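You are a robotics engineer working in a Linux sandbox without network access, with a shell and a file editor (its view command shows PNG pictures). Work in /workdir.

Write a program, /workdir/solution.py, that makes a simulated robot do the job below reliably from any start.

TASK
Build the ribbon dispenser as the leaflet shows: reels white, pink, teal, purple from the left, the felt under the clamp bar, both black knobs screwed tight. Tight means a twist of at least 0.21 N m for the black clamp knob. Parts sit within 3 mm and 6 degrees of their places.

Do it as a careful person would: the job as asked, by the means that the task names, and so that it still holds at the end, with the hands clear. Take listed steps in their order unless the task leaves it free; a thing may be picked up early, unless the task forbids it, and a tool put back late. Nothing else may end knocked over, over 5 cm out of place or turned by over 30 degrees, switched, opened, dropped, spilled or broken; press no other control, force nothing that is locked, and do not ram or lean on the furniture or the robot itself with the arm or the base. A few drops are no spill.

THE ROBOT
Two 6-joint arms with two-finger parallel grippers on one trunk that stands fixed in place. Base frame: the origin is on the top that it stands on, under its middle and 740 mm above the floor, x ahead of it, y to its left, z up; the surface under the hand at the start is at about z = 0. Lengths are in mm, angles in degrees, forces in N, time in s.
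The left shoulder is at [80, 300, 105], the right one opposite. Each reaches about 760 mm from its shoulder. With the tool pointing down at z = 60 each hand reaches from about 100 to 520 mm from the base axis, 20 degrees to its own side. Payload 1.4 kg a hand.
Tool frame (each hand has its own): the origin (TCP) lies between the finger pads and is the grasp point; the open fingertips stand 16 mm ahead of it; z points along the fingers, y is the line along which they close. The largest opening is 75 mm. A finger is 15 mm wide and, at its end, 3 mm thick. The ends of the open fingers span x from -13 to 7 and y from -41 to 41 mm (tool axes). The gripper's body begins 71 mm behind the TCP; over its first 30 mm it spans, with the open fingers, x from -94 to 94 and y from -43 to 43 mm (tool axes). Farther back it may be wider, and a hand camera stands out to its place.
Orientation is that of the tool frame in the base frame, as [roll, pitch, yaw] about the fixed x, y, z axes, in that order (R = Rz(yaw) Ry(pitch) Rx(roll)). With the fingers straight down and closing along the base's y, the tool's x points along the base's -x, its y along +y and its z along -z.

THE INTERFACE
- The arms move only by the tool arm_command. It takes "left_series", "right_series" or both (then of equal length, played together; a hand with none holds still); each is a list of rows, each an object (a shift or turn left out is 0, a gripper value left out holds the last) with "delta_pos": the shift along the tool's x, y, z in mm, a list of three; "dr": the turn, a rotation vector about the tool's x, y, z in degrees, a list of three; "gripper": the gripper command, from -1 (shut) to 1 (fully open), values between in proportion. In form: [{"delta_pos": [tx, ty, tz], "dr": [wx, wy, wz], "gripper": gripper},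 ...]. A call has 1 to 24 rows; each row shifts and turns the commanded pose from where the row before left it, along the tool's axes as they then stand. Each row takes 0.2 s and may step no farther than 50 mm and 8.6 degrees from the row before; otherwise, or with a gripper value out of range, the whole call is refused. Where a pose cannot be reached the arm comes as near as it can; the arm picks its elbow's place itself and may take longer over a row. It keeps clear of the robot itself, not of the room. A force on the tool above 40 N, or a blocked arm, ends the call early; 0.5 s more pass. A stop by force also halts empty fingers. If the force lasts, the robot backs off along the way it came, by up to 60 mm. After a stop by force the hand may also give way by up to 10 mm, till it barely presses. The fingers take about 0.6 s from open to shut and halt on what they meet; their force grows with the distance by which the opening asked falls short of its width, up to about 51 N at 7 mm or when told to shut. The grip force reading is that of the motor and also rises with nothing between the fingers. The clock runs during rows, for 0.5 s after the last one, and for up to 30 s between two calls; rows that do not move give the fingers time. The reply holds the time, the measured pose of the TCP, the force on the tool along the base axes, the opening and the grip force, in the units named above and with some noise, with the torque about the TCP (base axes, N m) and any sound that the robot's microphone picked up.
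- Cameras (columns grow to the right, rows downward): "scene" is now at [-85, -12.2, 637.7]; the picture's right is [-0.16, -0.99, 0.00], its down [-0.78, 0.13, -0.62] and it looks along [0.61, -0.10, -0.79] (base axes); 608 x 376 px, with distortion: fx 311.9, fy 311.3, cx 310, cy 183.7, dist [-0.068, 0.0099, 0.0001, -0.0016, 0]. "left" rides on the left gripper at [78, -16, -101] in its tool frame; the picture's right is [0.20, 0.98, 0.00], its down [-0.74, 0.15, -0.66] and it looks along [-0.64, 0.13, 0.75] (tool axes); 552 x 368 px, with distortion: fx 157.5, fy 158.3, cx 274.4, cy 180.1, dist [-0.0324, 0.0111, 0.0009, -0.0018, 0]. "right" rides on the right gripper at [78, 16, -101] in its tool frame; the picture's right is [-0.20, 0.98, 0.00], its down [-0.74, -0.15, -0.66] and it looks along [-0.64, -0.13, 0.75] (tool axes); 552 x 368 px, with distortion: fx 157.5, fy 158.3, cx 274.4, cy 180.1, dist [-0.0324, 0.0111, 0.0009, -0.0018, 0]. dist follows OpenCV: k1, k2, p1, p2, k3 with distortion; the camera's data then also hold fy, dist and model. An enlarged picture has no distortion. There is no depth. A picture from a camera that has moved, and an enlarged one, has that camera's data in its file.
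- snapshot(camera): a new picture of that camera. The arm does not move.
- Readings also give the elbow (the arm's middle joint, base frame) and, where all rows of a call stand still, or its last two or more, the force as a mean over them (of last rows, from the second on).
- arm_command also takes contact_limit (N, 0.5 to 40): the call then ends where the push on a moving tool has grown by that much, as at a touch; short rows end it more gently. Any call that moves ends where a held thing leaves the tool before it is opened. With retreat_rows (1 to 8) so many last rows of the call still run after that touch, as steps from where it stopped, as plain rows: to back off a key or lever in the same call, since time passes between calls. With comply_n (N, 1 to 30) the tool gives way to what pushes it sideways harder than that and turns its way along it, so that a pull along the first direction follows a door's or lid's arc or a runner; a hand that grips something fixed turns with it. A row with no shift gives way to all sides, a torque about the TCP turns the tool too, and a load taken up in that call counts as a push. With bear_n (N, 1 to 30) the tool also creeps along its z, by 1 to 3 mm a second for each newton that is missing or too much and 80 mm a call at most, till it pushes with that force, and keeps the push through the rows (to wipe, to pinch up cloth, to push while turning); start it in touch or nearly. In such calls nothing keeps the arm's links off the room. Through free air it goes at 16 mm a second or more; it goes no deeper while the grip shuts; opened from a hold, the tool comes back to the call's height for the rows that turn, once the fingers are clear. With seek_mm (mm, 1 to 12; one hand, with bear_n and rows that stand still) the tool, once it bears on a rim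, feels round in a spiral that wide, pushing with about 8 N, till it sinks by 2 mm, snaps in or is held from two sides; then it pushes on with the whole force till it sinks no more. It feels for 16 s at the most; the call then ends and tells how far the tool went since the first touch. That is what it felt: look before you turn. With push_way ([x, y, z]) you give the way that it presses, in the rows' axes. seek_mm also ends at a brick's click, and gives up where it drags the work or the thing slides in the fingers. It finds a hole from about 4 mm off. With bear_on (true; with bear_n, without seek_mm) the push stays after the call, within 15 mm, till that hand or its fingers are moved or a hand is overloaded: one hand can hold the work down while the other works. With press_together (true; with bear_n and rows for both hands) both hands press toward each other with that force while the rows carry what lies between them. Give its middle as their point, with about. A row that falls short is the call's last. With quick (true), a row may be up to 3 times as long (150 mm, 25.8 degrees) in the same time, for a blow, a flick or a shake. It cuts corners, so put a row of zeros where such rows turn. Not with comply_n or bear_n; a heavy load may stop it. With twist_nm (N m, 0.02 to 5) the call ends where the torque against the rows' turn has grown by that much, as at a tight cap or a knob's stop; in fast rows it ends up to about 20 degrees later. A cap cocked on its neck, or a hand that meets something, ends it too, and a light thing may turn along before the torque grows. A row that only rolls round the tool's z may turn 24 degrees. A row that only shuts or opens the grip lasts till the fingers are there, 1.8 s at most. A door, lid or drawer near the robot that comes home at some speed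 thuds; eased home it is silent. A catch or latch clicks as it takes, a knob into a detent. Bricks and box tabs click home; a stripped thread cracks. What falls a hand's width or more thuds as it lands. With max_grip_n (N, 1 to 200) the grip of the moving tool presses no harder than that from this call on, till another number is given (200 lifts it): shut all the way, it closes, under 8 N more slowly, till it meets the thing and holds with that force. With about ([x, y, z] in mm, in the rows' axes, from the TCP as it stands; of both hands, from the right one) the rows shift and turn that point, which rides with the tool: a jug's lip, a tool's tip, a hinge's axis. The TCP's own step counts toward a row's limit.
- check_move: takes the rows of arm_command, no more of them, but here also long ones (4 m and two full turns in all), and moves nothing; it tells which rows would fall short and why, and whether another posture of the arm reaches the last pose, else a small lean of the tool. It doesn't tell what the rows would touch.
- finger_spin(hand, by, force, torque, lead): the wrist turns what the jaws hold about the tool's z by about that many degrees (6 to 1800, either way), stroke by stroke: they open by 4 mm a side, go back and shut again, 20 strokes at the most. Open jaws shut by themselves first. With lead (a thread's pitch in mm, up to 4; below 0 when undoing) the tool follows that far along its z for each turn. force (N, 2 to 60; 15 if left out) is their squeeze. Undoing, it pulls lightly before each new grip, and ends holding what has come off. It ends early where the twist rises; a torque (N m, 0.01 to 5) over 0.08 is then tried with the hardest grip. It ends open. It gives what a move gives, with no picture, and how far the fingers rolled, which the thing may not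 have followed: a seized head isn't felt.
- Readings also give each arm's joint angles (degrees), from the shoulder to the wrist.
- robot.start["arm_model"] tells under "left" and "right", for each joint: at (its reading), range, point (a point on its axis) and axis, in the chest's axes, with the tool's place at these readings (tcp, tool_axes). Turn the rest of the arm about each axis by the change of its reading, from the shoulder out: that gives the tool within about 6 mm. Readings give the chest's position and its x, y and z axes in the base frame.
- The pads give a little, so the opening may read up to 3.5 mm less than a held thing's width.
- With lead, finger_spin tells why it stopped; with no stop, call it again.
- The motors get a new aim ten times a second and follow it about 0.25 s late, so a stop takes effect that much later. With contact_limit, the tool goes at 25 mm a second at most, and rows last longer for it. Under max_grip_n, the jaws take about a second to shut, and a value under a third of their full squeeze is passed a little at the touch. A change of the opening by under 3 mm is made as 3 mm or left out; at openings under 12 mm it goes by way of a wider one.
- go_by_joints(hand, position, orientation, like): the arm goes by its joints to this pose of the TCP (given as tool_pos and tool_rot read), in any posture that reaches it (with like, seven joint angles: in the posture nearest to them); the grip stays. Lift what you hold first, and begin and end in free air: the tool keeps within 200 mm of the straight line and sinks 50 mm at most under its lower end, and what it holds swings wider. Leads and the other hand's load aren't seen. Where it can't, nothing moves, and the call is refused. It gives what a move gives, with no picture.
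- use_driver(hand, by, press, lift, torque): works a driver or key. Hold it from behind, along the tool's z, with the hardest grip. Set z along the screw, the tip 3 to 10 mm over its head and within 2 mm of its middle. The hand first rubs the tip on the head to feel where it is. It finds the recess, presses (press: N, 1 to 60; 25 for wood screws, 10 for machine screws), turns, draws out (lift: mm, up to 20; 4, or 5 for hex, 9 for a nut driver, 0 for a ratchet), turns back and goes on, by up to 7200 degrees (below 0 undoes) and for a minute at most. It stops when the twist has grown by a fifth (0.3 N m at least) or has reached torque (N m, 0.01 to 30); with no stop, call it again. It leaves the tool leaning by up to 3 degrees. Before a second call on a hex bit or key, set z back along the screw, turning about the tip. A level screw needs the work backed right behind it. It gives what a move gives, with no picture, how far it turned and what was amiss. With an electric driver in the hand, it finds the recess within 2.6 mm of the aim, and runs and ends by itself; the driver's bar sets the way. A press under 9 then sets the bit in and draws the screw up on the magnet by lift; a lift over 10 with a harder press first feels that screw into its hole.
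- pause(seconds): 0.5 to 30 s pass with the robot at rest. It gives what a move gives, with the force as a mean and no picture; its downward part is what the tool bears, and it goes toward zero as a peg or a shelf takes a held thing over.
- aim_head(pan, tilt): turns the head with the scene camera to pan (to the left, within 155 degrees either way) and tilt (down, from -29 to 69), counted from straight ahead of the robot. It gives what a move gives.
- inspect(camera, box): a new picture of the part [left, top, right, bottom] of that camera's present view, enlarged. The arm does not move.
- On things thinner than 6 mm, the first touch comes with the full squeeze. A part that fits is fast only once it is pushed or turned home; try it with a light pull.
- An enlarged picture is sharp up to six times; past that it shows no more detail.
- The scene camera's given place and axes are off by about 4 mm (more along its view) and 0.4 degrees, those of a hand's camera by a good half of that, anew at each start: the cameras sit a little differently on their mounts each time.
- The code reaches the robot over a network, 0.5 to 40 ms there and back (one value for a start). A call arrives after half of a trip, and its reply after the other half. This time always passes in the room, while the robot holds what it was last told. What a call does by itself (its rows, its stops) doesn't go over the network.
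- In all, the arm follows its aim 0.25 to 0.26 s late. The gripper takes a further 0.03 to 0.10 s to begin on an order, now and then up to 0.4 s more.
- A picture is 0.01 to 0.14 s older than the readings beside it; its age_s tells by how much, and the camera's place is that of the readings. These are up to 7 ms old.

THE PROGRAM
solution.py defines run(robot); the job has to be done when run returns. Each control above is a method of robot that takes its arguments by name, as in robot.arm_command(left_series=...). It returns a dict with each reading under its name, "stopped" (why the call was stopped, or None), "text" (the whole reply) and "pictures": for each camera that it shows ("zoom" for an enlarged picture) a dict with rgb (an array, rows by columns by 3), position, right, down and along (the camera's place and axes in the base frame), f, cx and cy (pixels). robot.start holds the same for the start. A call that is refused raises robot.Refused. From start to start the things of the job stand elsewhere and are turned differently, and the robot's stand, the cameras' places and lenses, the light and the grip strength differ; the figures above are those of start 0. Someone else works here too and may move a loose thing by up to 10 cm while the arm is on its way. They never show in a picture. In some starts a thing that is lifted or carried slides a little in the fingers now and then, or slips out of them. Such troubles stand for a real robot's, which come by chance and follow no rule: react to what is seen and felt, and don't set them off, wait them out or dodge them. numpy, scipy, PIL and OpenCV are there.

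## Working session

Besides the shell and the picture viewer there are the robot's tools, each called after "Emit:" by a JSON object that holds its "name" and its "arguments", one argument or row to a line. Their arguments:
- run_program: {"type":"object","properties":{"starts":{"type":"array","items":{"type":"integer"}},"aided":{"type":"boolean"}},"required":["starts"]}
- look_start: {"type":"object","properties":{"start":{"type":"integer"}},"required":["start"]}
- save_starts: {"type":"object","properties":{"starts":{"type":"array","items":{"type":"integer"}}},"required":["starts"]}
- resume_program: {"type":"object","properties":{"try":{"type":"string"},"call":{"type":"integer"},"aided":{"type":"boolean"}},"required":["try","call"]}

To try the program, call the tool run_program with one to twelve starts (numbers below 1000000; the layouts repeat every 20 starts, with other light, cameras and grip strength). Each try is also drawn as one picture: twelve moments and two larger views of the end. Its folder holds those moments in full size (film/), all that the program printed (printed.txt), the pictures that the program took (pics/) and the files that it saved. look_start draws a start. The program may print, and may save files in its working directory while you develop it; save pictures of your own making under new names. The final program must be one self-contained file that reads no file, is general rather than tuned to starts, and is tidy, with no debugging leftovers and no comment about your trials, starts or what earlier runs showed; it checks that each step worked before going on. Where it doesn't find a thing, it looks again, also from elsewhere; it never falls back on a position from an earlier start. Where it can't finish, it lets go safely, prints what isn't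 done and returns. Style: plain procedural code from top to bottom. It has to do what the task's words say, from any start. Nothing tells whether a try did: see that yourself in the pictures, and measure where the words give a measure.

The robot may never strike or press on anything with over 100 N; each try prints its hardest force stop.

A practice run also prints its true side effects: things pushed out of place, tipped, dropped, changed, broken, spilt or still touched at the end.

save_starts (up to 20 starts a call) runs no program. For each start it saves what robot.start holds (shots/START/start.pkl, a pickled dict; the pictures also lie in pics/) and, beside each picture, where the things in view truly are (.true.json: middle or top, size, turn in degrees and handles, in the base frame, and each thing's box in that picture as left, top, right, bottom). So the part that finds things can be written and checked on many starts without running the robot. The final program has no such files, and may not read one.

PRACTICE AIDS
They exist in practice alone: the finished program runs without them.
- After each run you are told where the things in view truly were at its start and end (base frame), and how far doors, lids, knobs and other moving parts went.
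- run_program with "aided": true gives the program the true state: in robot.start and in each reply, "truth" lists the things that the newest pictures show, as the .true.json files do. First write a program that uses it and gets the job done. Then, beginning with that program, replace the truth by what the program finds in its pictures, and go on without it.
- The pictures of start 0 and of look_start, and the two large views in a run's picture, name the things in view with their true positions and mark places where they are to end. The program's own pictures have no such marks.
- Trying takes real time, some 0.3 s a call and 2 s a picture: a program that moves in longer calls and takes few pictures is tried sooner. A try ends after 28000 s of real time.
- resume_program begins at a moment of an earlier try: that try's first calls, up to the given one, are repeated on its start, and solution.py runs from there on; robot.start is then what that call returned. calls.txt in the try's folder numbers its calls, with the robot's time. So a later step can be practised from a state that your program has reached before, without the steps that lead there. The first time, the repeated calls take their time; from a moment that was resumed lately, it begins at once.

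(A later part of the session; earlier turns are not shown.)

```bash
cd /workdir && sed -n 1,240p src/g_handle.py
```

```text
# ---------------------------------------------------------------- picking and placing

ROUGH, FINE = (6, 6, 6, 2.5, 2.5, 2.5), (2, 2, 2, 0.5, 0.5, 0.5)
LYING, SEATED = (3, 3, 3, 2, 2, 2), (1, 1, 2.5, 1.5, 1.5, 0.7)
SLIP = np.array([1, 0.3, 1, 0.4, 2.5, 0.4])    # a held part moves mostly between the pads, and turns about their normal
HALF_TURN, KNOB_TURNS = pose(z=180), [pose(z=turn) for turn in range(0, 360, 20)]
KNOB_FLIP = pose(KNOB_HEIGHT * UP, 180)

# Ways into an entry: poses counted from it, of which the first is still clear above it. A reel barely fits between
# its uprights, so one flange goes in first and presses its upright aside.
STRAIGHT = [[pose((0, 0, 4.5)), pose((0, 0, -5))]]
FLANGE_FIRST = [[pose((0, side * y, z), -12 * side) for y, z in ((0, 10.5), (0, 3.3), (6.5, 2.8), (6.5, 2.8), (6.5, -6))]
                for side in (-1, 1)]


def tip_at(point, yaw, tilt):
    """The tool's pose with the middle of the fingertips' ends at point."""
    return pointing(point, yaw, tilt) @ pose((0, 0, -16))


def strip_handling(force, level, deep, let_go):
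    """On its battens a strip can be taken with the fingertips below it; on a flat top it cannot."""
    return {"hands": ("left", "right"), "width": 22, "force": force, "open": 42, "entry": STUD_TOP - level, "let go": let_go,
            "grips": [tip_at((0, 24, tip + 0.1 * tilt), -90, tilt) for tip in (-deep, 0.5) for tilt in (5, 15, 25, 35)],
            "alike": [np.eye(4), HALF_TURN], "probes": [(0, -STUD_Y, 0), (0, STUD_Y, 0)], "tolerance": (0.9, 0.9),
            "ways in": STRAIGHT, "rests": 0}


HANDLING = {
    "felt": strip_handling(15, BASE_TOP, 4, (2.5, 8.5)),
    "bar": strip_handling(35, BASE_TOP + THICKNESS["felt"], 2, (-1.5, 4.5)),
    "knob": {"hands": ("right", "left"), "width": 26, "force": 35, "open": 44, "entry": STUD_TOP - CLAMP_TOP, "let go": (1, 7),
             "grips": [tip_at((0, 0, 2 + 0.1 * abs(tilt)), 0, tilt) for tilt in (5, 20, 35, -8, -20, -32, 48)],
             "alike": KNOB_TURNS, "probes": [(0, 0, 0)], "tolerance": (0.8, 0.8), "ways in": STRAIGHT, "rests": 5.7},
    "upright": {"hands": ("left", "right"), "width": 11.5, "force": 200, "open": 28, "entry": TAB, "let go": (-4.7, 1.3),
                "grips": [pointing((14, 0, 62), 0, tilt) for tilt in (25, 32, 40, 48)], "alike": [np.eye(4), HALF_TURN],
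                "probes": [(-30, 0, 0), (30, 0, 0)], "tolerance": (0.7, 0.6), "ways in": STRAIGHT, "rests": 0},
    "reel": {"hands": ("right", "left"), "width": 29.5, "force": 30, "open": 46, "entry": 39.7, "let go": (8, 12),
             "grips": [tip_at((0, 0, tip), 0, tilt) for tip in (13, 20) for tilt in (25, 32, 40, 48)],
             "alike": [flip @ pose(y=turn) for flip in (np.eye(4), HALF_TURN) for turn in range(0, 360, 15)],
             "probes": [(-9, 0, -24), (9, 0, -24)], "tolerance": (1.5, 1.2), "ways in": FLANGE_FIRST, "rests": 0}}


def spare(cost, width, opening, force, grips, stands, passes=False):
    return {"cost": cost, "width": width, "open": opening, "force": force, "grips": grips, "stands": stands, "passes": passes}


def by_faces(tilts, off_middle=28):
    return [pose(MIDDLES["upright"]) @ pointing((0, 0, 0), 0, tilt) @ pose((0, 0, -off_middle)) for tilt in tilts]


def by_tab(tilts):
    return [tip_at((0, 0, 3.5 if tilt < 0 else 2), 90, tilt) @ pose((0, 0, 2)) for tilt in tilts]


# Ways to set a part down so that it can be taken to its seat. For a part that has fallen there are spare grips: from
# these it is passed to the other hand, or set down in a way that brings it a step nearer.
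STANDS = {**{strip: [resting(strip, y=y) for y in (0, 45, -45)] for strip in THICKNESS},
          "knob": [resting("knob", x) @ turn for x in (0, 35) for turn in KNOB_TURNS[:18 if x else 1]],
          "upright": [resting("upright")], "reel": [resting("reel", x, y) for x in (0, 15, -15) for y in (0, 20, -20)]}
SPARE_GRIPS = {
    **{strip: [spare(10, thickness, 24, 15, [pose(MIDDLES[strip], y=y) @ tip_at((0, 24, 0), -90, 10) for y in (90, -90)],
                     STANDS[strip])] for strip, thickness in THICKNESS.items()},
    "knob": [spare(10, 26, 38, 35, [tip_at(MIDDLES["knob"], 0, tilt) @ pose((0, 0, 6)) for tilt in (70, 85, -70)], STANDS["knob"]),
             spare(12, 26, 40, 35, [KNOB_FLIP @ tip_at((0, 0, 6.5), 0, tilt) for tilt in (48, -32, 40)],
                   [resting("knob", 102) @ turn for turn in KNOB_TURNS]),
             spare(15, 13, 24, 25, [pose(MIDDLES["knob"], x=90) @ tip_at((0, 0, tip), 0, 0) for tip in (-3, 5)],
                   [resting("knob", -90)])],
    "upright": [spare(8, 11.5, 28, 200, by_faces((50, -45, 0)), STANDS["upright"]),
                spare(10, 59, 75, 50, by_tab((-90, -105, -120, -75)), [resting("upright", x) for x in (90, -90)], True),
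                spare(11, 11.5, 28, 200, by_faces((135, -135, 180, 90, -90)), [resting("upright", y=y) for y in (90, -90, 180)], True),
                spare(13, 11.5, 24, 200, by_faces((55, 40, 70, -55, 90, -90, 125, -125, 180), 44),
                      [resting("upright", y=y) for y in (0, 90, -90, 180)], True),
                spare(15, 59, 75, 50, by_tab((115, 130)), [resting("upright", x) for x in (90, -90)], True)],
    "reel": [spare(10, 51, 68, 20, [tip_at((0, -14.3 * np.sign(tilt), 0), 90, tilt) @ pose((0, 0, 9)) for tilt in (45, -45, 55)],
                   STANDS["reel"]),
             spare(12, 47, 68, 20, [tip_at((0, 0, -4), 90, tilt) for tilt in (0, -20)], STANDS["reel"])]}


def standing(job):
    return [name for name, holder in job["holder"].items() if holder not in SIDE]


def place_hand(job, hand):
    """Find the hand's true pose from all that its camera sees."""
    return fit(job, [look(job, hand)], standing(job), {hand: ROUGH}, [(hand, standing(job))])


def cramped(arm, poses, wanted):
    """The cost of poses at which the joints have less room than wanted."""
    room = least_room(arm, poses)
    return 0.6 * max(0, wanted - room) + 3 * max(0, 2 - room)


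def best_seat(job, hand, name, seat, grip):
    """How awkward it is to put the part in with this grip, and the seat: a knob's is turned to suit.

    Besides room in its joints, the arm wants a bent elbow: stretched out, it answers small steps with jumps."""
    arm, options = job["arms"][hand], []
    for T in [seat @ turn for turn in KNOB_TURNS] if kind_of(name) == "knob" else [seat]:
        poses = [moved(job["frames"]["base"] @ T @ grip, (0, 0, z)) for z in (0, HANDLING[kind_of(name)]["entry"] + 15)]
        stretch = np.clip(52 - solve_joints(arm, poses[1])[0][2], 0, 30)
        options.append((cramped(arm, poses, 8) + 0.1 * stretch + 0.06 * poses[0][0, 0], T))
    return min(options, key=lambda option: option[0])


def can_seat(job, name, seat):
    """Whether the hand holds the part so that it can take it to its seat."""
    return (job["hold"] is HANDLING[kind_of(name)]
            and best_seat(job, job["holder"][name], name, seat, tool_for(job, name, pose()))[0] < 16)


def drawn_back(T, distance):
    """A tool pose moved upward, within the plane of its finger pads."""
    return moved(T, distance * unit(UP - T[2, 1] * T[:3, 1]))


def crowded(job, hand, T, opening, surroundings):
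    """The cost of coming down to T with the hand open, among the other things, the boards and the robot's shoulders."""
    things, boards, shoulders = surroundings
    clear = clearance(job, hand, [T, drawn_back(T, 25)], things, opening, False)
    return (max(0, 8 - clear) + max(0, -clear) + 2 * max(0, 1 - clearance(job, hand, [T], boards, opening))
            + 0.15 * max(0, 10 - clearance(job, hand, [T], shoulders, opening, False)))


def plan_grip(job, name, seat):
    """The best way to take a part: its merit, the hand, the kind of grip, the grip, how wide the hand opens for it, and
    a turn of the part onto its like."""
    rule, lying, best = HANDLING[kind_of(name)], place_of(job, name), (-30,)
    for hold in [rule] + SPARE_GRIPS[kind_of(name)]:
        for rank, hand in enumerate(rule["hands"]):
            surroundings = (obstacles(job, hand, BOARDS + (name,)), obstacles(job, hand, PARTS), SHOULDER_SOLIDS)
            for order, grip in enumerate(hold["grips"]):
                most = -hold.get("cost", 0) - 1.5 * rank - 0.3 * order
                if most < best[0]:
                    break
                cost, goal = best_seat(job, hand, name, seat, grip) if hold is rule else (0, None)
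                for turn in rule["alike"]:
                    T = lying @ turn @ grip
                    aim = job["frames"]["base"] @ goal @ grip if hold is rule else pointing((0, 0, 0), -30 * SIDE[hand])
                    merit = most - cost - 0.005 * np.linalg.norm(gap(T, aim)[3:])
                    merit -= 3 * sum(np.linalg.norm(gap(T, miss)) < 18 for miss in job["misses"])
                    if T[2, 2] > -0.5 or merit < best[0]:
                        continue
                    merit -= cramped(job["arms"][hand], [T, drawn_back(T, 45)], 6)
                    for risk, opening in ((0, hold["open"]), (2.5, hold["width"] + 8)):
                        if merit - risk > best[0]:
                            here = merit - risk - crowded(job, hand, T, opening, surroundings)
                            if here > best[0] and clear_of_robot(job, hand, T):
                                best = here, hand, hold, grip, opening, turn
    log(job, 'PLAN', name, round(best[0], 1), *([best[1], 'cost', best[2].get('cost', 0), 'open', best[4], 'tilt', round(180 - lean(best[3])), 'z', (lying @ best[5] @ best[3])[:3, 2], solve_joints(job['arms'][best[1]], lying @ best[5] @ best[3])[0].round()] if len(best) > 1 else []))  # DBG
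    return best


def clear_way(job, hand):
    """Send the other hand aside."""
    if -SIDE[hand] * job["frames"][OTHER[hand]][1, 3] < 400:
        park(job, OTHER[hand])


def see_lying(job, hand, name):
    views, before = [look(job, hand, corners_of(job, name), 15)], job["frames"][name]
    for scale in (1, 3):
        if fit(job, views, standing(job), {hand: FINE, name: scale * np.array(LYING)}, [(name, [name])])[name] > 0.45 + 0.05 * scale:
            return
        job["frames"][name] = before
    raise Failed(f"{name} is not where it was")


def grips(job, hand):
    """Whether the fingers stand as far apart as the grip in use wants them."""
    return abs(job["arms"][hand]["opening"] - job["hold"]["width"]) < max(4, 0.16 * job["hold"]["width"])


def find_held(job, hand, name):
    """Find the part in the hand: it may have slid down and swung between the pads. Returns whether it was found."""
    frames, views, trials = job["frames"], [look(job, hand, corners_of(job, name), 15)], []
    down, before = -frames[hand][2, :3] * (1, 0, 1), frames["slip"]
    for slide, swing in [(0, 0)] + [(slide, swing) for slide in (6, 18) for swing in (0, -15, 15, -30, 30)]:
        frames["slip"] = pose(slide * down, y=swing) @ before
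        met = fit(job, views, [name], {"slip": (4 if slide else 2.5) * SLIP}, [("slip", [name])])[name]
        trials.append((met - 0.08 * bool(slide), frames["slip"]))
        if met > 0.76 and not slide:
            break
    met, best = max(trials, key=lambda trial: trial[0])
    frames["slip"] = best if met > 0.5 else before
    return met > 0.5


def see_held(job, hand, name):
    if not (grips(job, hand) and find_held(job, hand, name)):
        raise Failed(f"{name} is not in the hand as it should be")


def close_on(job, hand, name, hold, grip, opening):
    """Bring the open hand to a part, guided by its camera, and shut it."""
    frames = job["frames"]
    travel(job, hand, drawn_back(frames[name] @ grip, 45), opening)
    place_hand(job, hand)
    for height in (22, 0):
        see_lying(job, hand, name)
        reach(job, hand, drawn_back(frames[name] @ grip, height), 1.2, tries=2 if height else 3)
    see_lying(job, hand, name)
    if np.linalg.norm(gap(frames[hand], frames[name] @ grip)[:3]) > 1.8:
        reach(job, hand, frames[name] @ grip)
    log(job, 'GRIP', name, step_between(frames[name] @ grip, frames[hand]))  # DBG
    set_grip(job, hand, 0, hold["force"])
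    job["hold"] = hold
    hand_over(job, name, hand)


def take(job, name, seat):
    """Pick a loose part up, if possible with a grip that suits its seat."""
    frames, plan = job["frames"], plan_grip(job, name, seat)
    if len(plan) == 1:
        raise Failed(f"no way to take hold of {name}")
    _, hand, hold, grip, opening, turn = plan
    frames[name] = frames[name] @ turn
    job["misses"].append(frames[name] @ grip)
    clear_way(job, hand)
    close_on(job, hand, name, hold, grip, opening)
    reach(job, hand, moved(frames[hand], (0, 0, 30)), tries=1)
    see_held(job, hand, name)
    job["misses"] = []
    log(job, 'HELD', name, step_between(inv(grip), frames["slip"] @ frames[name]))  # DBG


def plan_pass(job, name, seat):
    """A pose in which both hands can hold the part, the other hand's grip, and a turn of the part onto its like."""
    giver, rule, held = job["holder"][name], HANDLING[kind_of(name)], tool_for(job, name, pose())
    taker, giving, best = OTHER[giver], solids_of({giver: held}, bodies_of_hand(job, giver, 75)), (-15, None)
    for grip in rule["grips"]:
        for turn in rule["alike"]:
            apart = clearance(job, taker, [turn @ grip], giving, rule["open"], False)
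            most = -min(6, best_seat(job, taker, name, seat, grip)[0]) - 0.2 * (30 - apart) - 2 * max(0, 15 - apart)
            for angles in Rotation.random(3000, 0).as_euler("xyz", degrees=True) if most > best[0] else []:
                T = pose((320, 0, 190), *angles) @ pose(-MIDDLES[kind_of(name)])
                tools = {giver: T @ held, taker: T @ turn @ grip}
                if all(A[2, 2] < -0.3 and SIDE[hand] * A[1, 2] < -0.45 for hand, A in tools.items()):
                    merit = most - sum(0.2 * cramped(job["arms"][hand], [A, drawn_back(A, 60)], 30) for hand, A in tools.items())
```

```bash
cd /workdir && sed -n 241,460p src/g_handle.py
```

```text
                    best = max(best, (merit, (T, grip, turn)), key=lambda option: option[0])
    log(job, 'PASS', name, round(best[0], 1), *([] if best[1] is None else [f"{h} {A[:3, 2]} {solve_joints(job['arms'][h], A)[0].round()}" for h, A in ((giver, best[1][0] @ held), (taker, best[1][0] @ best[1][2] @ best[1][1]))]))  # DBG
    return best[1]


def pass_on(job, name, T, grip, turn):
    """Hold the part out at T for the other hand, and let go when that has it."""
    frames, giver, rule = job["frames"], job["holder"][name], HANDLING[kind_of(name)]
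    travel(job, giver, tool_for(job, name, T))
    place_hand(job, giver)
    see_held(job, giver, name)
    hand_over(job, name, None)
    frames[name] = frames[name] @ turn
    try:
        close_on(job, OTHER[giver], name, rule, grip, rule["open"])
        see_held(job, OTHER[giver], name)
    except job["mishaps"]:
        hand_over(job, name, giver)
        raise
    set_grip(job, giver, min(75, job["arms"][giver]["opening"] + 18))
    move(job, giver, frames[giver] @ pose((0, 0, -50)), stride=8)
    see_held(job, OTHER[giver], name)


def plan_rest(job, name, seat):
    """A pose on the free table to set the held part down in, and from which it is easy to take again."""
    hand, base, grip = job["holder"][name], job["frames"]["base"], tool_for(job, name, pose())
    spots = [(base[0, 3] / 2 - 8, y, 0) for y in (0, 60, -60, 120, -120)]
    spots += [carry(base, (x, 505 * SIDE[hand], 0)) for x in (40, -30)]
    others, options = obstacles(job, hand) + SHOULDER_SOLIDS, []
    for stand in (T for T in job["hold"].get("stands", STANDS[kind_of(name)]) if (T @ grip)[2, 2] < -0.45):
        for yaw in range(0, 360, 30):
            merit, best = -12, None
            for rank, spot in enumerate(spots):
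                T = pose(spot, z=yaw) @ stand
                here = -0.1 * rank - cramped(job["arms"][hand], [T @ grip, moved(T @ grip, (0, 0, 40))], 8)
                if here > merit:
                    here -= 0.3 * max(0, 25 - clearance(job, hand, [T @ grip], others, 75, False))
                    here -= 2 * max(0, -1 - clearance(job, hand, [T @ grip], []))
                if here > merit and clear_of_robot(job, hand, T @ grip):
                    merit, best = here, T
            if best is not None:
                there = {**job, "frames": {**job["frames"], name: best}, "holder": {**job["holder"], name: None}}
                options.append((merit + plan_grip(there, name, seat)[0], best))
        if options and max(merit for merit, _ in options) > -4:
            break
    if not options:
        raise Failed(f"no place to set {name} down")
    merit, T = max(options, key=lambda option: option[0])
    log(job, 'REST', name, round(merit, 1), step_between(pose(), T), 'z', (T @ grip)[:3, 2], solve_joints(job['arms'][hand], T @ grip)[0].round())  # DBG
    return T


def set_down(job, name, seat):
    """Set the held part down on the table, and draw the hand away."""
    hand, T = job["holder"][name], plan_rest(job, name, seat)
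    clear_way(job, hand)
    travel(job, hand, moved(tool_for(job, name, T), (0, 0, 30)))
    place_hand(job, hand)
    find_held(job, hand, name)
    for height in (8, -1.5):
        reach(job, hand, moved(tool_for(job, name, T), (0, 0, height)), 1.5, 4, tries=2)
    set_grip(job, hand, job["arms"][hand]["opening"] + 18)
    job["frames"][name], job["holder"][name] = T, None
    reach(job, hand, drawn_back(job["frames"][hand], 45), tries=1)


def built_up(job):
    return ["base"] + [name for name, holder in job["holder"].items() if holder == "base"]


def look_at_seat(job, hand, name, seat):
    """Views of a part near its seat, with the base around it. A strip's far end is seen by the head."""
    base = job["frames"]["base"]
    if name in THICKNESS:
        return [look(job, hand, carry(base @ seat, np.vstack(prism(rectangle(65, 60, 40, 60), 0, 40, 2)))),
                look(job, "scene", carry(base @ seat, np.vstack(prism(rectangle(22, 45, 8, -75), 0, 40, 2))))]
    around = np.vstack(prism(rectangle(58, 50, 5, np.clip(seat[1, 3], -80, 80)), BASE_TOP, BASE_TOP + 1, 2))
    return [look(job, hand, np.vstack([corners_of(job, name), carry(base, around)]))]


def watch(job, hand, name, seat):
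    """Find the held part and the base in the same pictures. Returns how far its probe points are from their places."""
    built, probes = built_up(job), HANDLING[kind_of(name)]["probes"]
    met = fit(job, look_at_seat(job, hand, name, seat), built + [name], {hand: FINE, "slip": SLIP},
              [(hand, built), ("slip", [name])])
    if met[name] < 0.66:
        see_held(job, hand, name)
    if max(met[n] for n in built if kind_of(n) in ("base", "upright")) < 0.5:
        raise Failed("the base is not where it was")
    return carry(inv(job["frames"]["base"] @ seat) @ place_of(job, name), probes) - probes


def steer(job, hand, name, goal, lead=None, detour=(), share=1.0, stride=4.0):
    """Take the held part toward goal (in the base's frame), with the steps of a detour laid over the way.

    The command leads the arm by lead, or by as much as it does now."""
    arm, frames = job["arms"][hand], job["frames"]
    miss = gap(frames[hand], tool_for(job, name, frames["base"] @ goal))
    aim = bridged(arm["read"], share * miss + (gap(arm["read"], arm["aim"]) if lead is None else lead))
    whole = gap(arm["aim"], aim)
    way = [bridged(arm["aim"], whole * k / len(detour) + step) for k, step in enumerate(detour, 1)]
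    if send(job, hand, way + [aim], stride):
        raise Failed(f"{name} met something")


def line_up(job, hand, name, hover):
    """Bring the held part to hover. It arrives by the same stroke each time, so that the joints' friction repeats."""
    across = unit(np.cross(UP, job["frames"][hand][:3, 3] - job["arms"][hand]["point"][0]))
    stroke = [np.r_[10 * UP + 4 * across, 1.5, 1.5, 2], np.r_[10 * UP, 0, 0, 0]]
    watch(job, hand, name, hover)
    share = 1.0
    for _ in range(6):
        steer(job, hand, name, hover, detour=stroke, share=share)
        miss = watch(job, hand, name, hover)
        aside = np.max(np.abs(miss[:, :2]) / HANDLING[kind_of(name)]["tolerance"])
        log(job, 'MISS', step_between(job["frames"]["base"] @ hover, place_of(job, name)), round(aside, 1), 'hover', 0)  # DBG
        if aside < 1 and np.abs(miss[:, 2]).max() < 2.5:
            break
        share = 0.7 if np.abs(miss).max() < 2.5 else 1.0


def dip(job, hand, name, way):
    """Lead the part along a way into its entry. Returns whether it went in."""
    for goal in way:
        steer(job, hand, name, goal)
    miss = watch(job, hand, name, way[-1])
    log(job, 'MISS', step_between(job["frames"]["base"] @ way[-1], place_of(job, name)), round(miss[:, 2].max(), 1), 'dip', 0)  # DBG
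    if 3 <= miss[:, 2].max() < 4.6:
        steer(job, hand, name, way[-1])
        miss = watch(job, hand, name, way[-1])
        log(job, 'MISS', step_between(job["frames"]["base"] @ way[-1], place_of(job, name)), round(miss[:, 2].max(), 1), 'dip', 0)  # DBG
    return miss[:, 2].max() < 3 and np.abs(miss[:, :2]).max() < 4


def lower(job, hand, name, seat, lead):
    """Lower the part that has entered; where it catches, sway it slowly under a light push. Returns whether it is down."""
    rule, frames, stuck = HANDLING[kind_of(name)], job["frames"], 0
    height = step_between(frames["base"] @ seat, place_of(job, name))[2]
    for step in range(12):
        goal = moved(seat, (0, 0, max(height - (6 if stuck else 11), rule["let go"][0])))
        if step:
            lead = lead + gap(frames[hand], tool_for(job, name, frames["base"] @ goal)) * (0.6, 0.6, 0, 0.6, 0.3, 0.6)
        turn = 90 + 35 * (stuck // 2) * (-1) ** stuck
        sway = [np.r_[carry(pose(z=turn + 170 * k), (4, 0, 0)), 0, 0, 0.8 * (-1) ** (k + stuck)] for k in range(2) if stuck]
        steer(job, hand, name, goal, lead, sway, stride=0.8 if stuck else 4)
        now = watch(job, hand, name, seat)[:, 2].max()
        log(job, 'MISS', step_between(job["frames"]["base"] @ seat, place_of(job, name)), round(now, 1), 'lower', stuck)  # DBG
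        if now < rule["let go"][1] + 0.3 * stuck:
            return True
        stuck, height = stuck + 1 if height - now < 1.5 else 0, now
        if stuck > 4:
            break
    return False


def insert(job, hand, name, seat):
    """Feed the held part into its seat. Where it catches, lift it and try again a little to the side."""
    arm, rule = job["arms"][hand], HANDLING[kind_of(name)]
    for attempt in range(8):
        dither = carry(pose(z=137 * attempt), (0.35 * ((attempt + 1) // 3), 0, rule["entry"]))
        hover, *way = [seat @ moved(T, dither) for T in rule["ways in"][attempt % len(rule["ways in"])]]
        line_up(job, hand, name, hover)
        above, lead = arm["aim"], gap(arm["read"], arm["aim"])
        if dip(job, hand, name, way) and lower(job, hand, name, seat, lead):
            return
        if send(job, hand, [lifted(arm, arm["aim"], above[2, 3] + 8, 0), above], 4):
            break
    raise Failed(f"{name} does not go in")


def see_seated(job, hand, name, seat):
    """How far the part is from its seat: mm sideways, mm too high, and degrees of tilt; endless if it is not seen."""
    probes, before = HANDLING[kind_of(name)]["probes"], job["frames"][name]
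    met = fit(job, look_at_seat(job, hand, name, seat), built_up(job), {hand: FINE, name: SEATED},
              [(hand, ["base"]), (name, [name])])
    T = inv(seat) @ job["frames"][name]
    log(job, 'FINAL', name, step_between(pose(), T), round(met[name], 2))  # DBG
    if met[name] < 0.5:
        job["frames"][name] = before
        return np.inf, np.inf, np.inf
    return np.linalg.norm(T[:2, 3]), np.max((carry(T, probes) - probes)[:, 2]), lean(T)


def sits(job, hand, name, seat):
    """Whether a part that no hand holds has come to rest in its seat. If so, it belongs to the base from now on."""
    rests = HANDLING[kind_of(name)]["rests"]
    job["frames"][name], job["holder"][name] = moved(seat, (0, 0, rests)), "base"
    aside, high, tilt = see_seated(job, hand, name, seat)
    if aside > 2 or high > rests + 2.2 or tilt > 4:
        hand_over(job, name, None)
    return job["holder"][name] == "base"


def put_in(job, name, seat):
    """Carry the held part to its seat, let it go there, and see that it has come to rest as it should."""
    rule, frames, hand = HANDLING[kind_of(name)], job["frames"], job["holder"][name]
    seat = best_seat(job, hand, name, seat, tool_for(job, name, pose()))[1]
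    clear_way(job, hand)
    travel(job, hand, tool_for(job, name, moved(frames["base"] @ seat, (0, 0, rule["entry"] + rule["ways in"][0][0][2, 3] + 18))))
    see_held(job, hand, name)
    place_hand(job, hand)
    insert(job, hand, name, seat)
    set_grip(job, hand, rule["width"] + 9)
    hand_over(job, name, None)
    move(job, hand, moved(frames[hand], (0, 0, 42 if kind_of(name) == "upright" else 30)), stride=8)
    if not sits(job, hand, name, seat):
        raise Failed(f"{name} is not down in its place")
```

```bash
cd /workdir && cat src/i_find.py
```

```text
# ---------------------------------------------------------------- finding the things

# A part's colour against the table's: red over green, blue over green and brightness, all as logarithms.
COLOURS = {"base": (0.32, -0.44, -0.42), "rack": (0.14, -0.28, -0.25), "tray": (0.14, -0.28, -0.25),
           "felt": (-0.56, -0.46, -0.8), "bar": (0.01, 0.02, -0.2), "knob": (0.0, 0.05, -1.35),
           "upright": (0.34, -0.46, -0.8), "white": (0.01, 0.0, -0.05), "pink": (0.57, 0.27, -0.55),
           "teal": (-1.05, 0.04, -1.0), "purple": (0.33, 0.7, -0.65)}

# The ways that a part can rest on a level support, each with the angle after which it looks the same again; and the
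# ways that it can lie after a fall, leaning on something.
RESTS = {"base": [(pose(), 360)], "rack": [(pose(z=-90), 180)], "tray": [(pose(), 180)],
         "felt": [(pose(), 180)], "bar": [(pose(), 180)],
         "knob": [(pose(), 1), (pose((0, 0, 3), y=28), 360), (resting("knob", y=90), 180)],
         "upright": [(pose((0, 0, -8)), 180), (resting("upright", x=90), 360)],
         "reel": [(resting("reel"), 180), (resting("reel", x=77), 360)]}
TUMBLES = {**{strip: [resting(strip, x, y) for x in (0, 5, 10, 16) for y in (0, 90)] for strip in THICKNESS},
           "knob": [resting("knob", x) for x in (15, 30, 45, 60, 75)],
           "upright": [resting("upright", x, y) for x in range(0, 90, 18)
                       for y in np.linspace(0, 360, round(20 * np.cos(np.radians(x))), endpoint=False)],
           "reel": [moved(resting("reel", x), (0, 0, z)) for x in range(0, 91, 15) for z in (0, 45)]}
OUTLOOKS = [("left", pointing((270, -130, 190), -90, 30), (150, -330)), ("right", pointing((270, 130, 190), 90, 30), (150, 330)),
            ("right", pointing((330, -380, 170), -10, 15), (380, -400)), ("left", pointing((330, 300, 170), 0, 15), (380, 300)),
            ("left", pointing((370, 20, 160), -35, 15), (400, 0))]
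TABLE_CELLS = [(x, y) for y in (0, 220, -220, 440, -440) for x in (380, 160)]


def from_above(job, views):
    """Views from one place, redrawn as if the camera looked straight down, with a pixel for each mm of the table."""
    camera = chained(job["frames"], views[0]["chain"])
    x, y = np.meshgrid(np.arange(-40, 680), np.arange(760, -760, -1))
    table = carry(inv(camera), np.c_[x.ravel(), y.ravel(), np.zeros(x.size)])
    canvas = np.zeros((*x.shape, 3), np.uint8)
    for view in views:
        pixels = np.where(table[:, 2:] > 20, project(view, table), -9).reshape(*x.shape, 2).astype(np.float32)
        cv2.remap(view["rgb"], pixels, None, cv2.INTER_LINEAR, canvas, cv2.BORDER_TRANSPARENT)
    picture = {"rgb": canvas, "f": camera[2, 3], "cx": camera[0, 3] + 40.5, "cy": 760.5 - camera[1, 3]}
    view = make_view(picture, views[0]["chain"] + [inv(camera) @ pose(camera[:3, 3], x=180)])
    red, green, blue = np.log(view["smooth"] + 8).transpose(2, 0, 1)
    tints = np.dstack([red - green, blue - green, (red + green + blue) / 3])
    near = np.s_[260:-260:4, 100:480:4]
    off_boards = support(job, "table", np.c_[x[near].ravel(), y[near].ravel()]).reshape(x[near].shape) == 0
    middle = tints[near][canvas[near].any(axis=2) & off_boards]
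    low, high = np.percentile(middle[:, 2], (65, 92))
    view["tints"] = tints - np.median(middle[(middle[:, 2] >= low) & (middle[:, 2] <= high)], axis=0)
    view["bare"] = 1 / (1 + (np.linalg.norm(view["tints"][:, :, :2], axis=2) / 0.16) ** 4)
    return view


def likeness(job, view, name):
    """How well each pixel has the part's colour: the hue counts most. Pixels that show another known part do not."""
    colour = np.array(COLOURS[name.split()[0]], np.float32)
    depth, (u, v) = np.linalg.norm(colour[:2]), unit(colour[:2])
    axes = np.array([(u, v, 0), (-v, u, 0), (0, 0, 1)]).T / (0.1 + 0.35 * depth, 0.1 + 0.12 * depth, 0.45 - 0.25 * colour[2])
    alike = 1 / (1 + np.sum(((view["tints"] - colour) @ axes.astype(np.float32)) ** 2, axis=2) ** 2)
    others = [body_of(job, other) for other in standing(job) if other != name and kind_of(other) == kind_of(name)]
    for _, points, _, _ in solids_of(job["frames"], others):
        pixels = project(view, carry(inv(chained(job["frames"], view["chain"])), points))
        cv2.fillConvexPoly(alike, cv2.convexHull(pixels.astype(np.int32)), 0.25)
    return alike


def pixel_values(image, spots, *layer):
    row, column = (np.clip(spots[..., k] + 0.5, 0, image.shape[-1 - k] - 1).astype(int) for k in (1, 0))
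    return image[(*layer, row, column)]


def colour_fit(view, name, alike, outline):
    """How well the inside of an outline has the part's colour. For some, that colour must also end at the outline."""
    if kind_of(name) in ("rack", "tray", "knob"):
        outward = (7 if name not in BOARDS else 10) * unit(outline - outline.mean(axis=-2, keepdims=True))
        around = pixel_values(view["bare"], outline + outward) if name in BOARDS else 1 - pixel_values(alike, outline + outward)
        return np.sqrt(np.minimum(1, 1.7 * np.mean(pixel_values(alike, outline - outward) * around, axis=-1)))
    trios = np.random.default_rng(0).integers(outline.shape[-2], size=(3, 40))
    return np.sqrt(pixel_values(alike, sum(outline[..., pick, :] for pick in trios) / 3).mean(axis=-1))


def support(job, name, places):
    """The height of the table or board at these places."""
    level = np.zeros(len(places))
    boards = [body_of(job, board) for board in BOARDS if board in job["holder"] and name not in BOARDS]
    for planes, _, _, high in solids_of(job["frames"], boards):
        sides = planes[np.abs(planes[:, 2]) < 0.5]
        level = np.where(np.all(places @ sides[:, :2].T + sides[:, 3] < 0, axis=1), np.maximum(level, high[2]), level)
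    return np.where(level > 4, np.maximum(level, BATTEN_TOP), level) if name in THICKNESS else level


def guess_poses(job, view, name, alike, rest, period, centre):
    """For each turn of the resting part, its likeliest place around centre, with a score for its edges and colour."""
    shifts = np.stack(np.meshgrid(*[np.arange(-120.0, 121, 4)] * 2), axis=2).reshape(-1, 2)
    for other in standing(job):
        if other != name and (other in BOARDS) == (name in BOARDS):
            apart = np.linalg.norm(centre + shifts - place_of(job, other)[:2, 3], axis=1)
            shifts = shifts[apart > (150 if name in BOARDS else 20)]
    shifts = np.c_[shifts, support(job, name, centre + shifts)]
    form, distances, guesses = SHAPES[kind_of(name)], edge_distances(view)[:, 1:-1, 1:-1], []
    size = np.linalg.norm(carry(rest, form["edges"][:, :3])[:, :2], axis=1).max()
    for yaw in np.arange(0, period, np.clip(400 / size, 3, 20)):
        T = pose((*centre, 0), z=yaw) @ rest
        body = make_body(name, form, ["shift", T])
        pixels, normals, weights, slopes = visible_edges({**job["frames"], "shift": pose()}, view, body, [], ["shift"])
        if len(pixels) < 10:
            continue
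        pick = np.searchsorted(np.cumsum(weights), np.linspace(0.005, 0.995, 64) * weights.sum())
        pixels, slopes = pixels[pick], slopes[pick, :, :3]
        turn = np.round(np.degrees(np.arctan2(normals[pick, 1], normals[pick, 0])) / 15).astype(int) % 12
        middles = pixels.mean(axis=0) + (shifts @ slopes.mean(axis=0).T)[:, None] + circle(6, count=4)
        likely = shifts if name in BOARDS else shifts[pixel_values(alike, middles).max(axis=1) > 0.3]
        if len(likely):
            outlines = pixels + (likely @ slopes.reshape(-1, 3).T).reshape(len(likely), -1, 2)
            edges = np.mean(1 / (1 + (pixel_values(distances, outlines, turn) / 3.5) ** 2), axis=1)
            best = np.argsort(-edges)[:len(edges) if name in BOARDS else 60]
            score = edges[best] * colour_fit(view, name, alike, outlines[best])
            guesses.append((score.max(), moved(T, likely[best[score.argmax()]])))
    return guesses


def leans_on_nothing(job, name, T):
    """Whether a knob at T is tipped although nothing stands under its raised side."""
    if kind_of(name) != "knob" or not 0.2 < abs(T[2, 2]) < 0.97:
        return False
    points = carry(T, SHAPES["knob"]["solids"][0][1])
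    footprint = shape(solids=[prism(points[:, :2], points[:, 2].min() + 8, points[:, 2].min() + 9, 2)])
    return separation(solids_of({}, [make_body(name, footprint, [])]), obstacles(job, "", [name])) > 5.5


def judge_pose(job, view, name, alike, T, loose):
    """Refine a guessed pose, on its support or loose in space. Returns how well it then fits (0 to 1), and the pose."""
    middle, others = carry(T, MIDDLES[kind_of(name)]), scenery(job)
    shift, swing = pose(middle), 6 if 15 < lean(T) < 80 else 0.3
    spread = 4, 4, 6 if name == "base" else 0.5, swing, swing, 5.0
    if loose:
        sight = chained(job["frames"], view["chain"])[:3, 3] - middle
        shift[:3, :3], spread = Rotation.align_vectors([sight], [UP])[0].as_matrix(), (4, 4, 12, 7, 7, 7.0)
    frames, spreads = {**job["frames"], "shift": shift}, {"shift": np.array(spread)}
    body = make_body(name, SHAPES[kind_of(name)], ["shift", inv(shift) @ T])
    for _ in range(2 * loose):
        search(frames, [view], [body], others, spreads, 1000)
    met = refine(frames, [view], [body], others, spreads, {"shift": shift})[0][name]
    pixels, _, weights, _ = visible_edges(frames, view, body, others)
    seen = weights.sum() / max(1, visible_edges(frames, view, body, [])[2].sum())
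    merit = met * colour_fit(view, name, alike, pixels) * min(1, 0.35 + seen) * (1 - lean(T) / 900) if len(pixels) > 10 else 0.0
    rivals = [body_of(job, n) for n in standing(job) if n != name and (n in BOARDS) == (name in BOARDS)]
    if separation(solids_of(frames, [body]), solids_of(frames, rivals)) < -6:
        merit = 0.0
    merit *= 0.8 if leans_on_nothing(job, name, chained(frames, body["chain"])) else 1
    log(job, '   guess', name, loose, round(met, 2), round(seen, 2), round(merit, 2), step_between(pose(), chained(frames, body["chain"])))  # DBG
    return merit - 0.04 * loose, chained(frames, body["chain"])


def locate(job, view, name, cells, loose):
    """The best fit of the part around these places in a view from above: resting on its support, or lying anyhow."""
    alike, results, kind = likeness(job, view, name), [(0.0, None)], kind_of(name)
    for rests in [RESTS[kind] + [(T, 360) for T in TUMBLES[kind]]] if loose else [[rest] for rest in RESTS[kind]]:
        guesses, chosen = [g for cell in cells for rest in rests for g in guess_poses(job, view, name, alike, *rest, cell)], []
        for _, T in sorted(guesses, key=lambda guess: -guess[0])[:300]:
            if len(chosen) < (16 if loose else 4) and all(np.linalg.norm(gap(T, A) * (1, 1, 1, 0.5, 0.5, 0.5)) > 9 for A in chosen):
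                chosen.append(T)
        if loose:
            chosen += [place_of(job, name)] + [moved(job["frames"]["base"] @ seat, (0, 0, z)) for what, seat in STEPS
                                               if kind_of(what) == kind for z in (0, HANDLING[kind]["entry"])]
        results += [judge_pose(job, view, name, alike, T, loose) for T in chosen]
    return max(results, key=lambda result: result[0])


def survey(job):
    """A sharp view of the whole table from the head, joined from enlarged pictures."""
    width, height = job["whole"]["scene"]["size"]
    boxes = [[int(x * width), int(y * height), int((x + 0.36) * width), int((y + 0.36) * height)]
             for y in (0.29, 0.64) for x in (0.0, 0.32, 0.64)]
    pictures = [job["robot"].inspect(camera="scene", box=box)["pictures"]["zoom"] for box in boxes]
    return from_above(job, [make_view(picture, ["scene"]) for picture in pictures])


def overview(job, hand, spot):
    """A view from above, taken by a hand's camera."""
    clear_way(job, hand)
    travel(job, hand, spot, 75)
    place_hand(job, hand)
    width, height = job["whole"][hand]["size"]
    boxes = [[int(x * width), 0, int((x + 0.55) * width), int(0.55 * height)] for x in (0.0, 0.45, 0.225)]
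    pictures = [job["robot"].inspect(camera=hand, box=box)["pictures"]["zoom"] for box in boxes]
    return from_above(job, [look(job, hand)] + [make_view(picture, job["whole"][hand]["chain"]) for picture in pictures])


def spot_in(job, view, name, least, afresh=False):
    """Look for a thing in a view from above: where it was, near there, then all over the table. Notes where it lies."""
    least, known = least + (0.1 if kind_of(name) in ("knob", "base") else 0), name in job["holder"]
    results = [judge_pose(job, view, name, likeness(job, view, name), place_of(job, name), False) if known else (0.0, None)]
    if afresh or results[0][0] < least + 0.1:
        ways = (False, True) if known and name not in BOARDS else (False,)
        results += [locate(job, view, name, [usual_place(job, name)], loose) for loose in ways]
    if max(merit for merit, _ in results) < least + 0.1:
        results.append(locate(job, view, name, TABLE_CELLS, False))
    merit, T = max(results, key=lambda result: result[0])
    log(job, 'SPOT', name, round(merit, 2), T is not None and step_between(pose(), T))  # DBG
    job['merit'] = merit  # DBG
    if merit > least:
        if known and kind_of(name) == "knob" and T[:3, 2] @ place_of(job, name)[:3, 2] < 0:
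            T = T @ KNOB_FLIP    # its faces look alike, so it is taken to have tipped as little as possible
        job["frames"][name], job["holder"][name] = T, None
    return merit > least


def usual_place(job, name):
    """Where to begin looking for a thing: where it was last, else on its board, which lies beside the base."""
    board, side = ("tray", -1) if kind_of(name) in ("tray", "knob", "reel") else ("rack", 1)
    for known in (name, board):
        if known in job["holder"] and (name != "base" or known == name):
            return place_of(job, known)[:2, 3]
    return np.array([300.0, -60]) if name == "base" else carry(job["frames"]["base"], (0, 290 * side, 0))[:2]


def face_table(job):
    """Turn the head to the middle of the table."""
    take_reading(job, job["robot"].aim_head(pan=0, tilt=52))
    picture = job["robot"].snapshot(camera="scene")["pictures"]["scene"]
    job["frames"]["scene"], job["whole"]["scene"] = camera_pose(picture), make_view(picture, ["scene"])


def take_stock(job):
    """With the arms aside, find the base, the boards and the loose parts that the head can see."""
    for hand in SIDE:
        park(job, hand)
    frames, view = job["frames"], survey(job)
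    if spot_in(job, view, "base", 0.62):
        frames["scene"] = moved(frames["scene"], (0, 0, -frames["base"][2, 3]))
        frames["base"] = pose((*frames["base"][:2, 3], 0), z=heading(frames["base"]))
    elif "base" not in job["holder"]:
        raise Failed("the base is not to be seen")
    job["lost"] = [name for name in ("rack", "tray", *PARTS) if not job["holder"].get(name) and not spot_in(job, view, name, 0.55 if name in BOARDS else 0.62)]
    shot(job, view, [body_of(job, n) for n in job["holder"]], scenery(job))  # DBG


def outlook_over(place, aside):
    """The hand on the side of a place on the table, and a pose from which its camera sees that place."""
    hand = "left" if place[1] > 0 else "right"
    shoulder = np.array([SHOULDER_X, SHOULDER_Y * SIDE[hand]])
    outward = place - shoulder
    distance = np.clip(np.linalg.norm(outward) - 130, 185, 400)
    yaw = np.degrees(np.arctan2(outward[1], outward[0]) + aside / distance)
    return hand, pose((*shoulder, 0), z=yaw) @ pointing((distance, 0, 160), 0, 10)


def look_closer(job, name, failures):
    """Look at a part with a hand's camera, from another side after each failure; for a lost one, from one outlook after
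    the other. Returns that hand."""
    near, lost = usual_place(job, name), name in job["lost"]
    outlooks = [outlook[:2] for outlook in sorted(OUTLOOKS, key=lambda outlook: np.linalg.norm(outlook[2] - near))]
    outlooks.insert(0 if name in job["holder"] else 1, outlook_over(near, (0, 0, 80, -80)[failures % 4]))
    for hand, spot in outlooks:
        view = overview(job, hand, spot)
        found = spot_in(job, view, name, 0.55, failures > 0)
        shot(job, view, [body_of(job, n) for n in job["holder"]], scenery(job))  # DBG
        if found or not lost:
            job["lost"] = [other for other in job["lost"] if other != name]
            return hand
    raise Failed(f"{name} is nowhere to be seen")
```

```bash
cd /workdir && cat src/j_main.py
```

```text
# ---------------------------------------------------------------- the job

def get_ready(job):
    """Raise the hands, place their cameras on them, and swing them aside."""
    for hand, side in SIDE.items():
        start = job["frames"][hand]
        move(job, hand, moved(start, (-20, 0, 150 - start[2, 3])))
        for x, y in ((200, 440), (150, 490), (270, 400)):
            move(job, hand, pointing((x, y * side, 150), 0, 12))
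            if calibrate_mount(job, hand):
                break
    face_table(job)


def next_of(job, kind, tries):
    """Of the like parts that are not done: the one begun with, unless it keeps failing, else the nearest to the base."""
    def rank(name):
        far = np.inf if name in job["lost"] else np.linalg.norm(gap(job["frames"]["base"], place_of(job, name))[:3])
        return not job["holder"].get(name), tries.count(name) // 3, -tries.count(name), far
    return min((name for name in PARTS if name.split()[0] == kind and name not in job["done"]), key=rank)


def back_off(job):
    """Draw the hands up out of the work, and see what they still hold."""
    for hand, arm in job["arms"].items():
        for name in load_of(job, hand) if arm["opening"] < 3 else []:
            hand_over(job, name, None)
        if not load_of(job, hand) and arm["opening"] < 42:
            set_grip(job, hand, 42)
        if job["frames"][hand][2, 3] < 135:
            move(job, hand, drawn_back(job["frames"][hand], 45), stride=8)
        for name in load_of(job, hand):
            find_held(job, hand, name)


def fetch(job, name, seat, failures):
    """Get a loose part into a hand so that it can go to its seat: straight away, by way of the other hand, or after
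    turning it over on the table."""
    for turned_over in range(4):
        if turned_over or failures or name in job["lost"]:
            hand = look_closer(job, name, failures)
            lying, seated = place_of(job, name), job["frames"]["base"] @ moved(seat, HANDLING[kind_of(name)]["rests"] * UP)
            if np.linalg.norm(gap(lying, seated)[:3]) < 6 and lying[2, 2] > -0.5 and sits(job, hand, name, seat):
                return
            job["frames"][name] = lying
        take(job, name, seat)
        plan = job["hold"].get("passes") and plan_pass(job, name, seat)
        if plan:
            pass_on(job, name, *plan)
        if can_seat(job, name, seat):
            return
        set_down(job, name, seat)
    raise Failed(f"{name} cannot be set upright")


def mount(job, kind, seat):
    """Put a part of this kind into its seat. After a mishap, look at everything anew and try again."""
    tries = []
    while len(tries) < 8:
        name = next_of(job, kind, tries)
        try:
            if tries:
                back_off(job)
                if job["holder"].get(name) in SIDE and (len(tries) % 2 == 0 or not can_seat(job, name, seat)):
                    set_down(job, name, seat)
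                take_stock(job)
            if not job["holder"].get(name):
                fetch(job, name, seat, tries.count(name))
            if job["holder"][name] in SIDE:
                put_in(job, name, seat)
            if kind == "knob":
                screw_down(job, name, seat)
            return name
        except job["mishaps"] as mishap:
            log(job, 'MISHAP', mishap)  # DBG
            for c in ('scene', 'left', 'right'): shot(job, look(job, c), [], [])  # DBG
            checkpoint(job, f'mishap{job["nshot"]}')  # DBG
            print(f"Trying again: {mishap}")
            tries.append(name)
    raise Failed(f"{name} could not be put in")


def check_work(job):
    """With the hands aside, look the dispenser over. A part that has left its seat counts as loose again."""
    for hand in SIDE:
        park(job, hand)
    built = built_up(job)
    unfastened = {name: SEATED for name in built if kind_of(name) in ("upright", "reel")}
    met = fit(job, [look(job, "scene", corners_of(job, *built))], built, {"scene": FINE, **unfastened}, [("scene", built)])
    log(job, 'WORK', {k: round(float(v), 2) for k, v in met.items()})  # DBG
    for name in unfastened:
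        if met[name] < 0.3:
            hand_over(job, name, None)
            del job["done"][name]


def build(job):
    """Take the steps that are not done, in the leaflet's order."""
    for step, (kind, seat) in enumerate(STEPS):
        if step not in job["done"].values():
            name = mount(job, kind, seat)
            job["done"][name], job["frames"][name] = step, seat
            checkpoint(job, name.replace(' ', ''))  # DBG


def give_up(job):
    """Put down what is held and take the hands away from the work."""
    try:
        back_off(job)
        for hand in SIDE:
            for name in load_of(job, hand):
                set_down(job, name, pose())
            park(job, hand)
    except job["mishaps"] as mishap:
        print("While making room:", mishap)
        for hand in SIDE:
            set_grip(job, hand, 60)


def run(robot):
    job = begin(robot)
    try:
        get_ready(job)
        for _ in range(3):
            take_stock(job)
            build(job)
            check_work(job)
            if len(job["done"]) == len(PARTS):
                break
    except job["mishaps"] as mishap:
        log(job, 'FAILED', mishap)  # DBG
        print("Stopped:", mishap)
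        give_up(job)
    undone = [name for name in PARTS if name not in job["done"]]
    print("Not done: " + ", ".join(undone) if undone else "The dispenser is built.")
```

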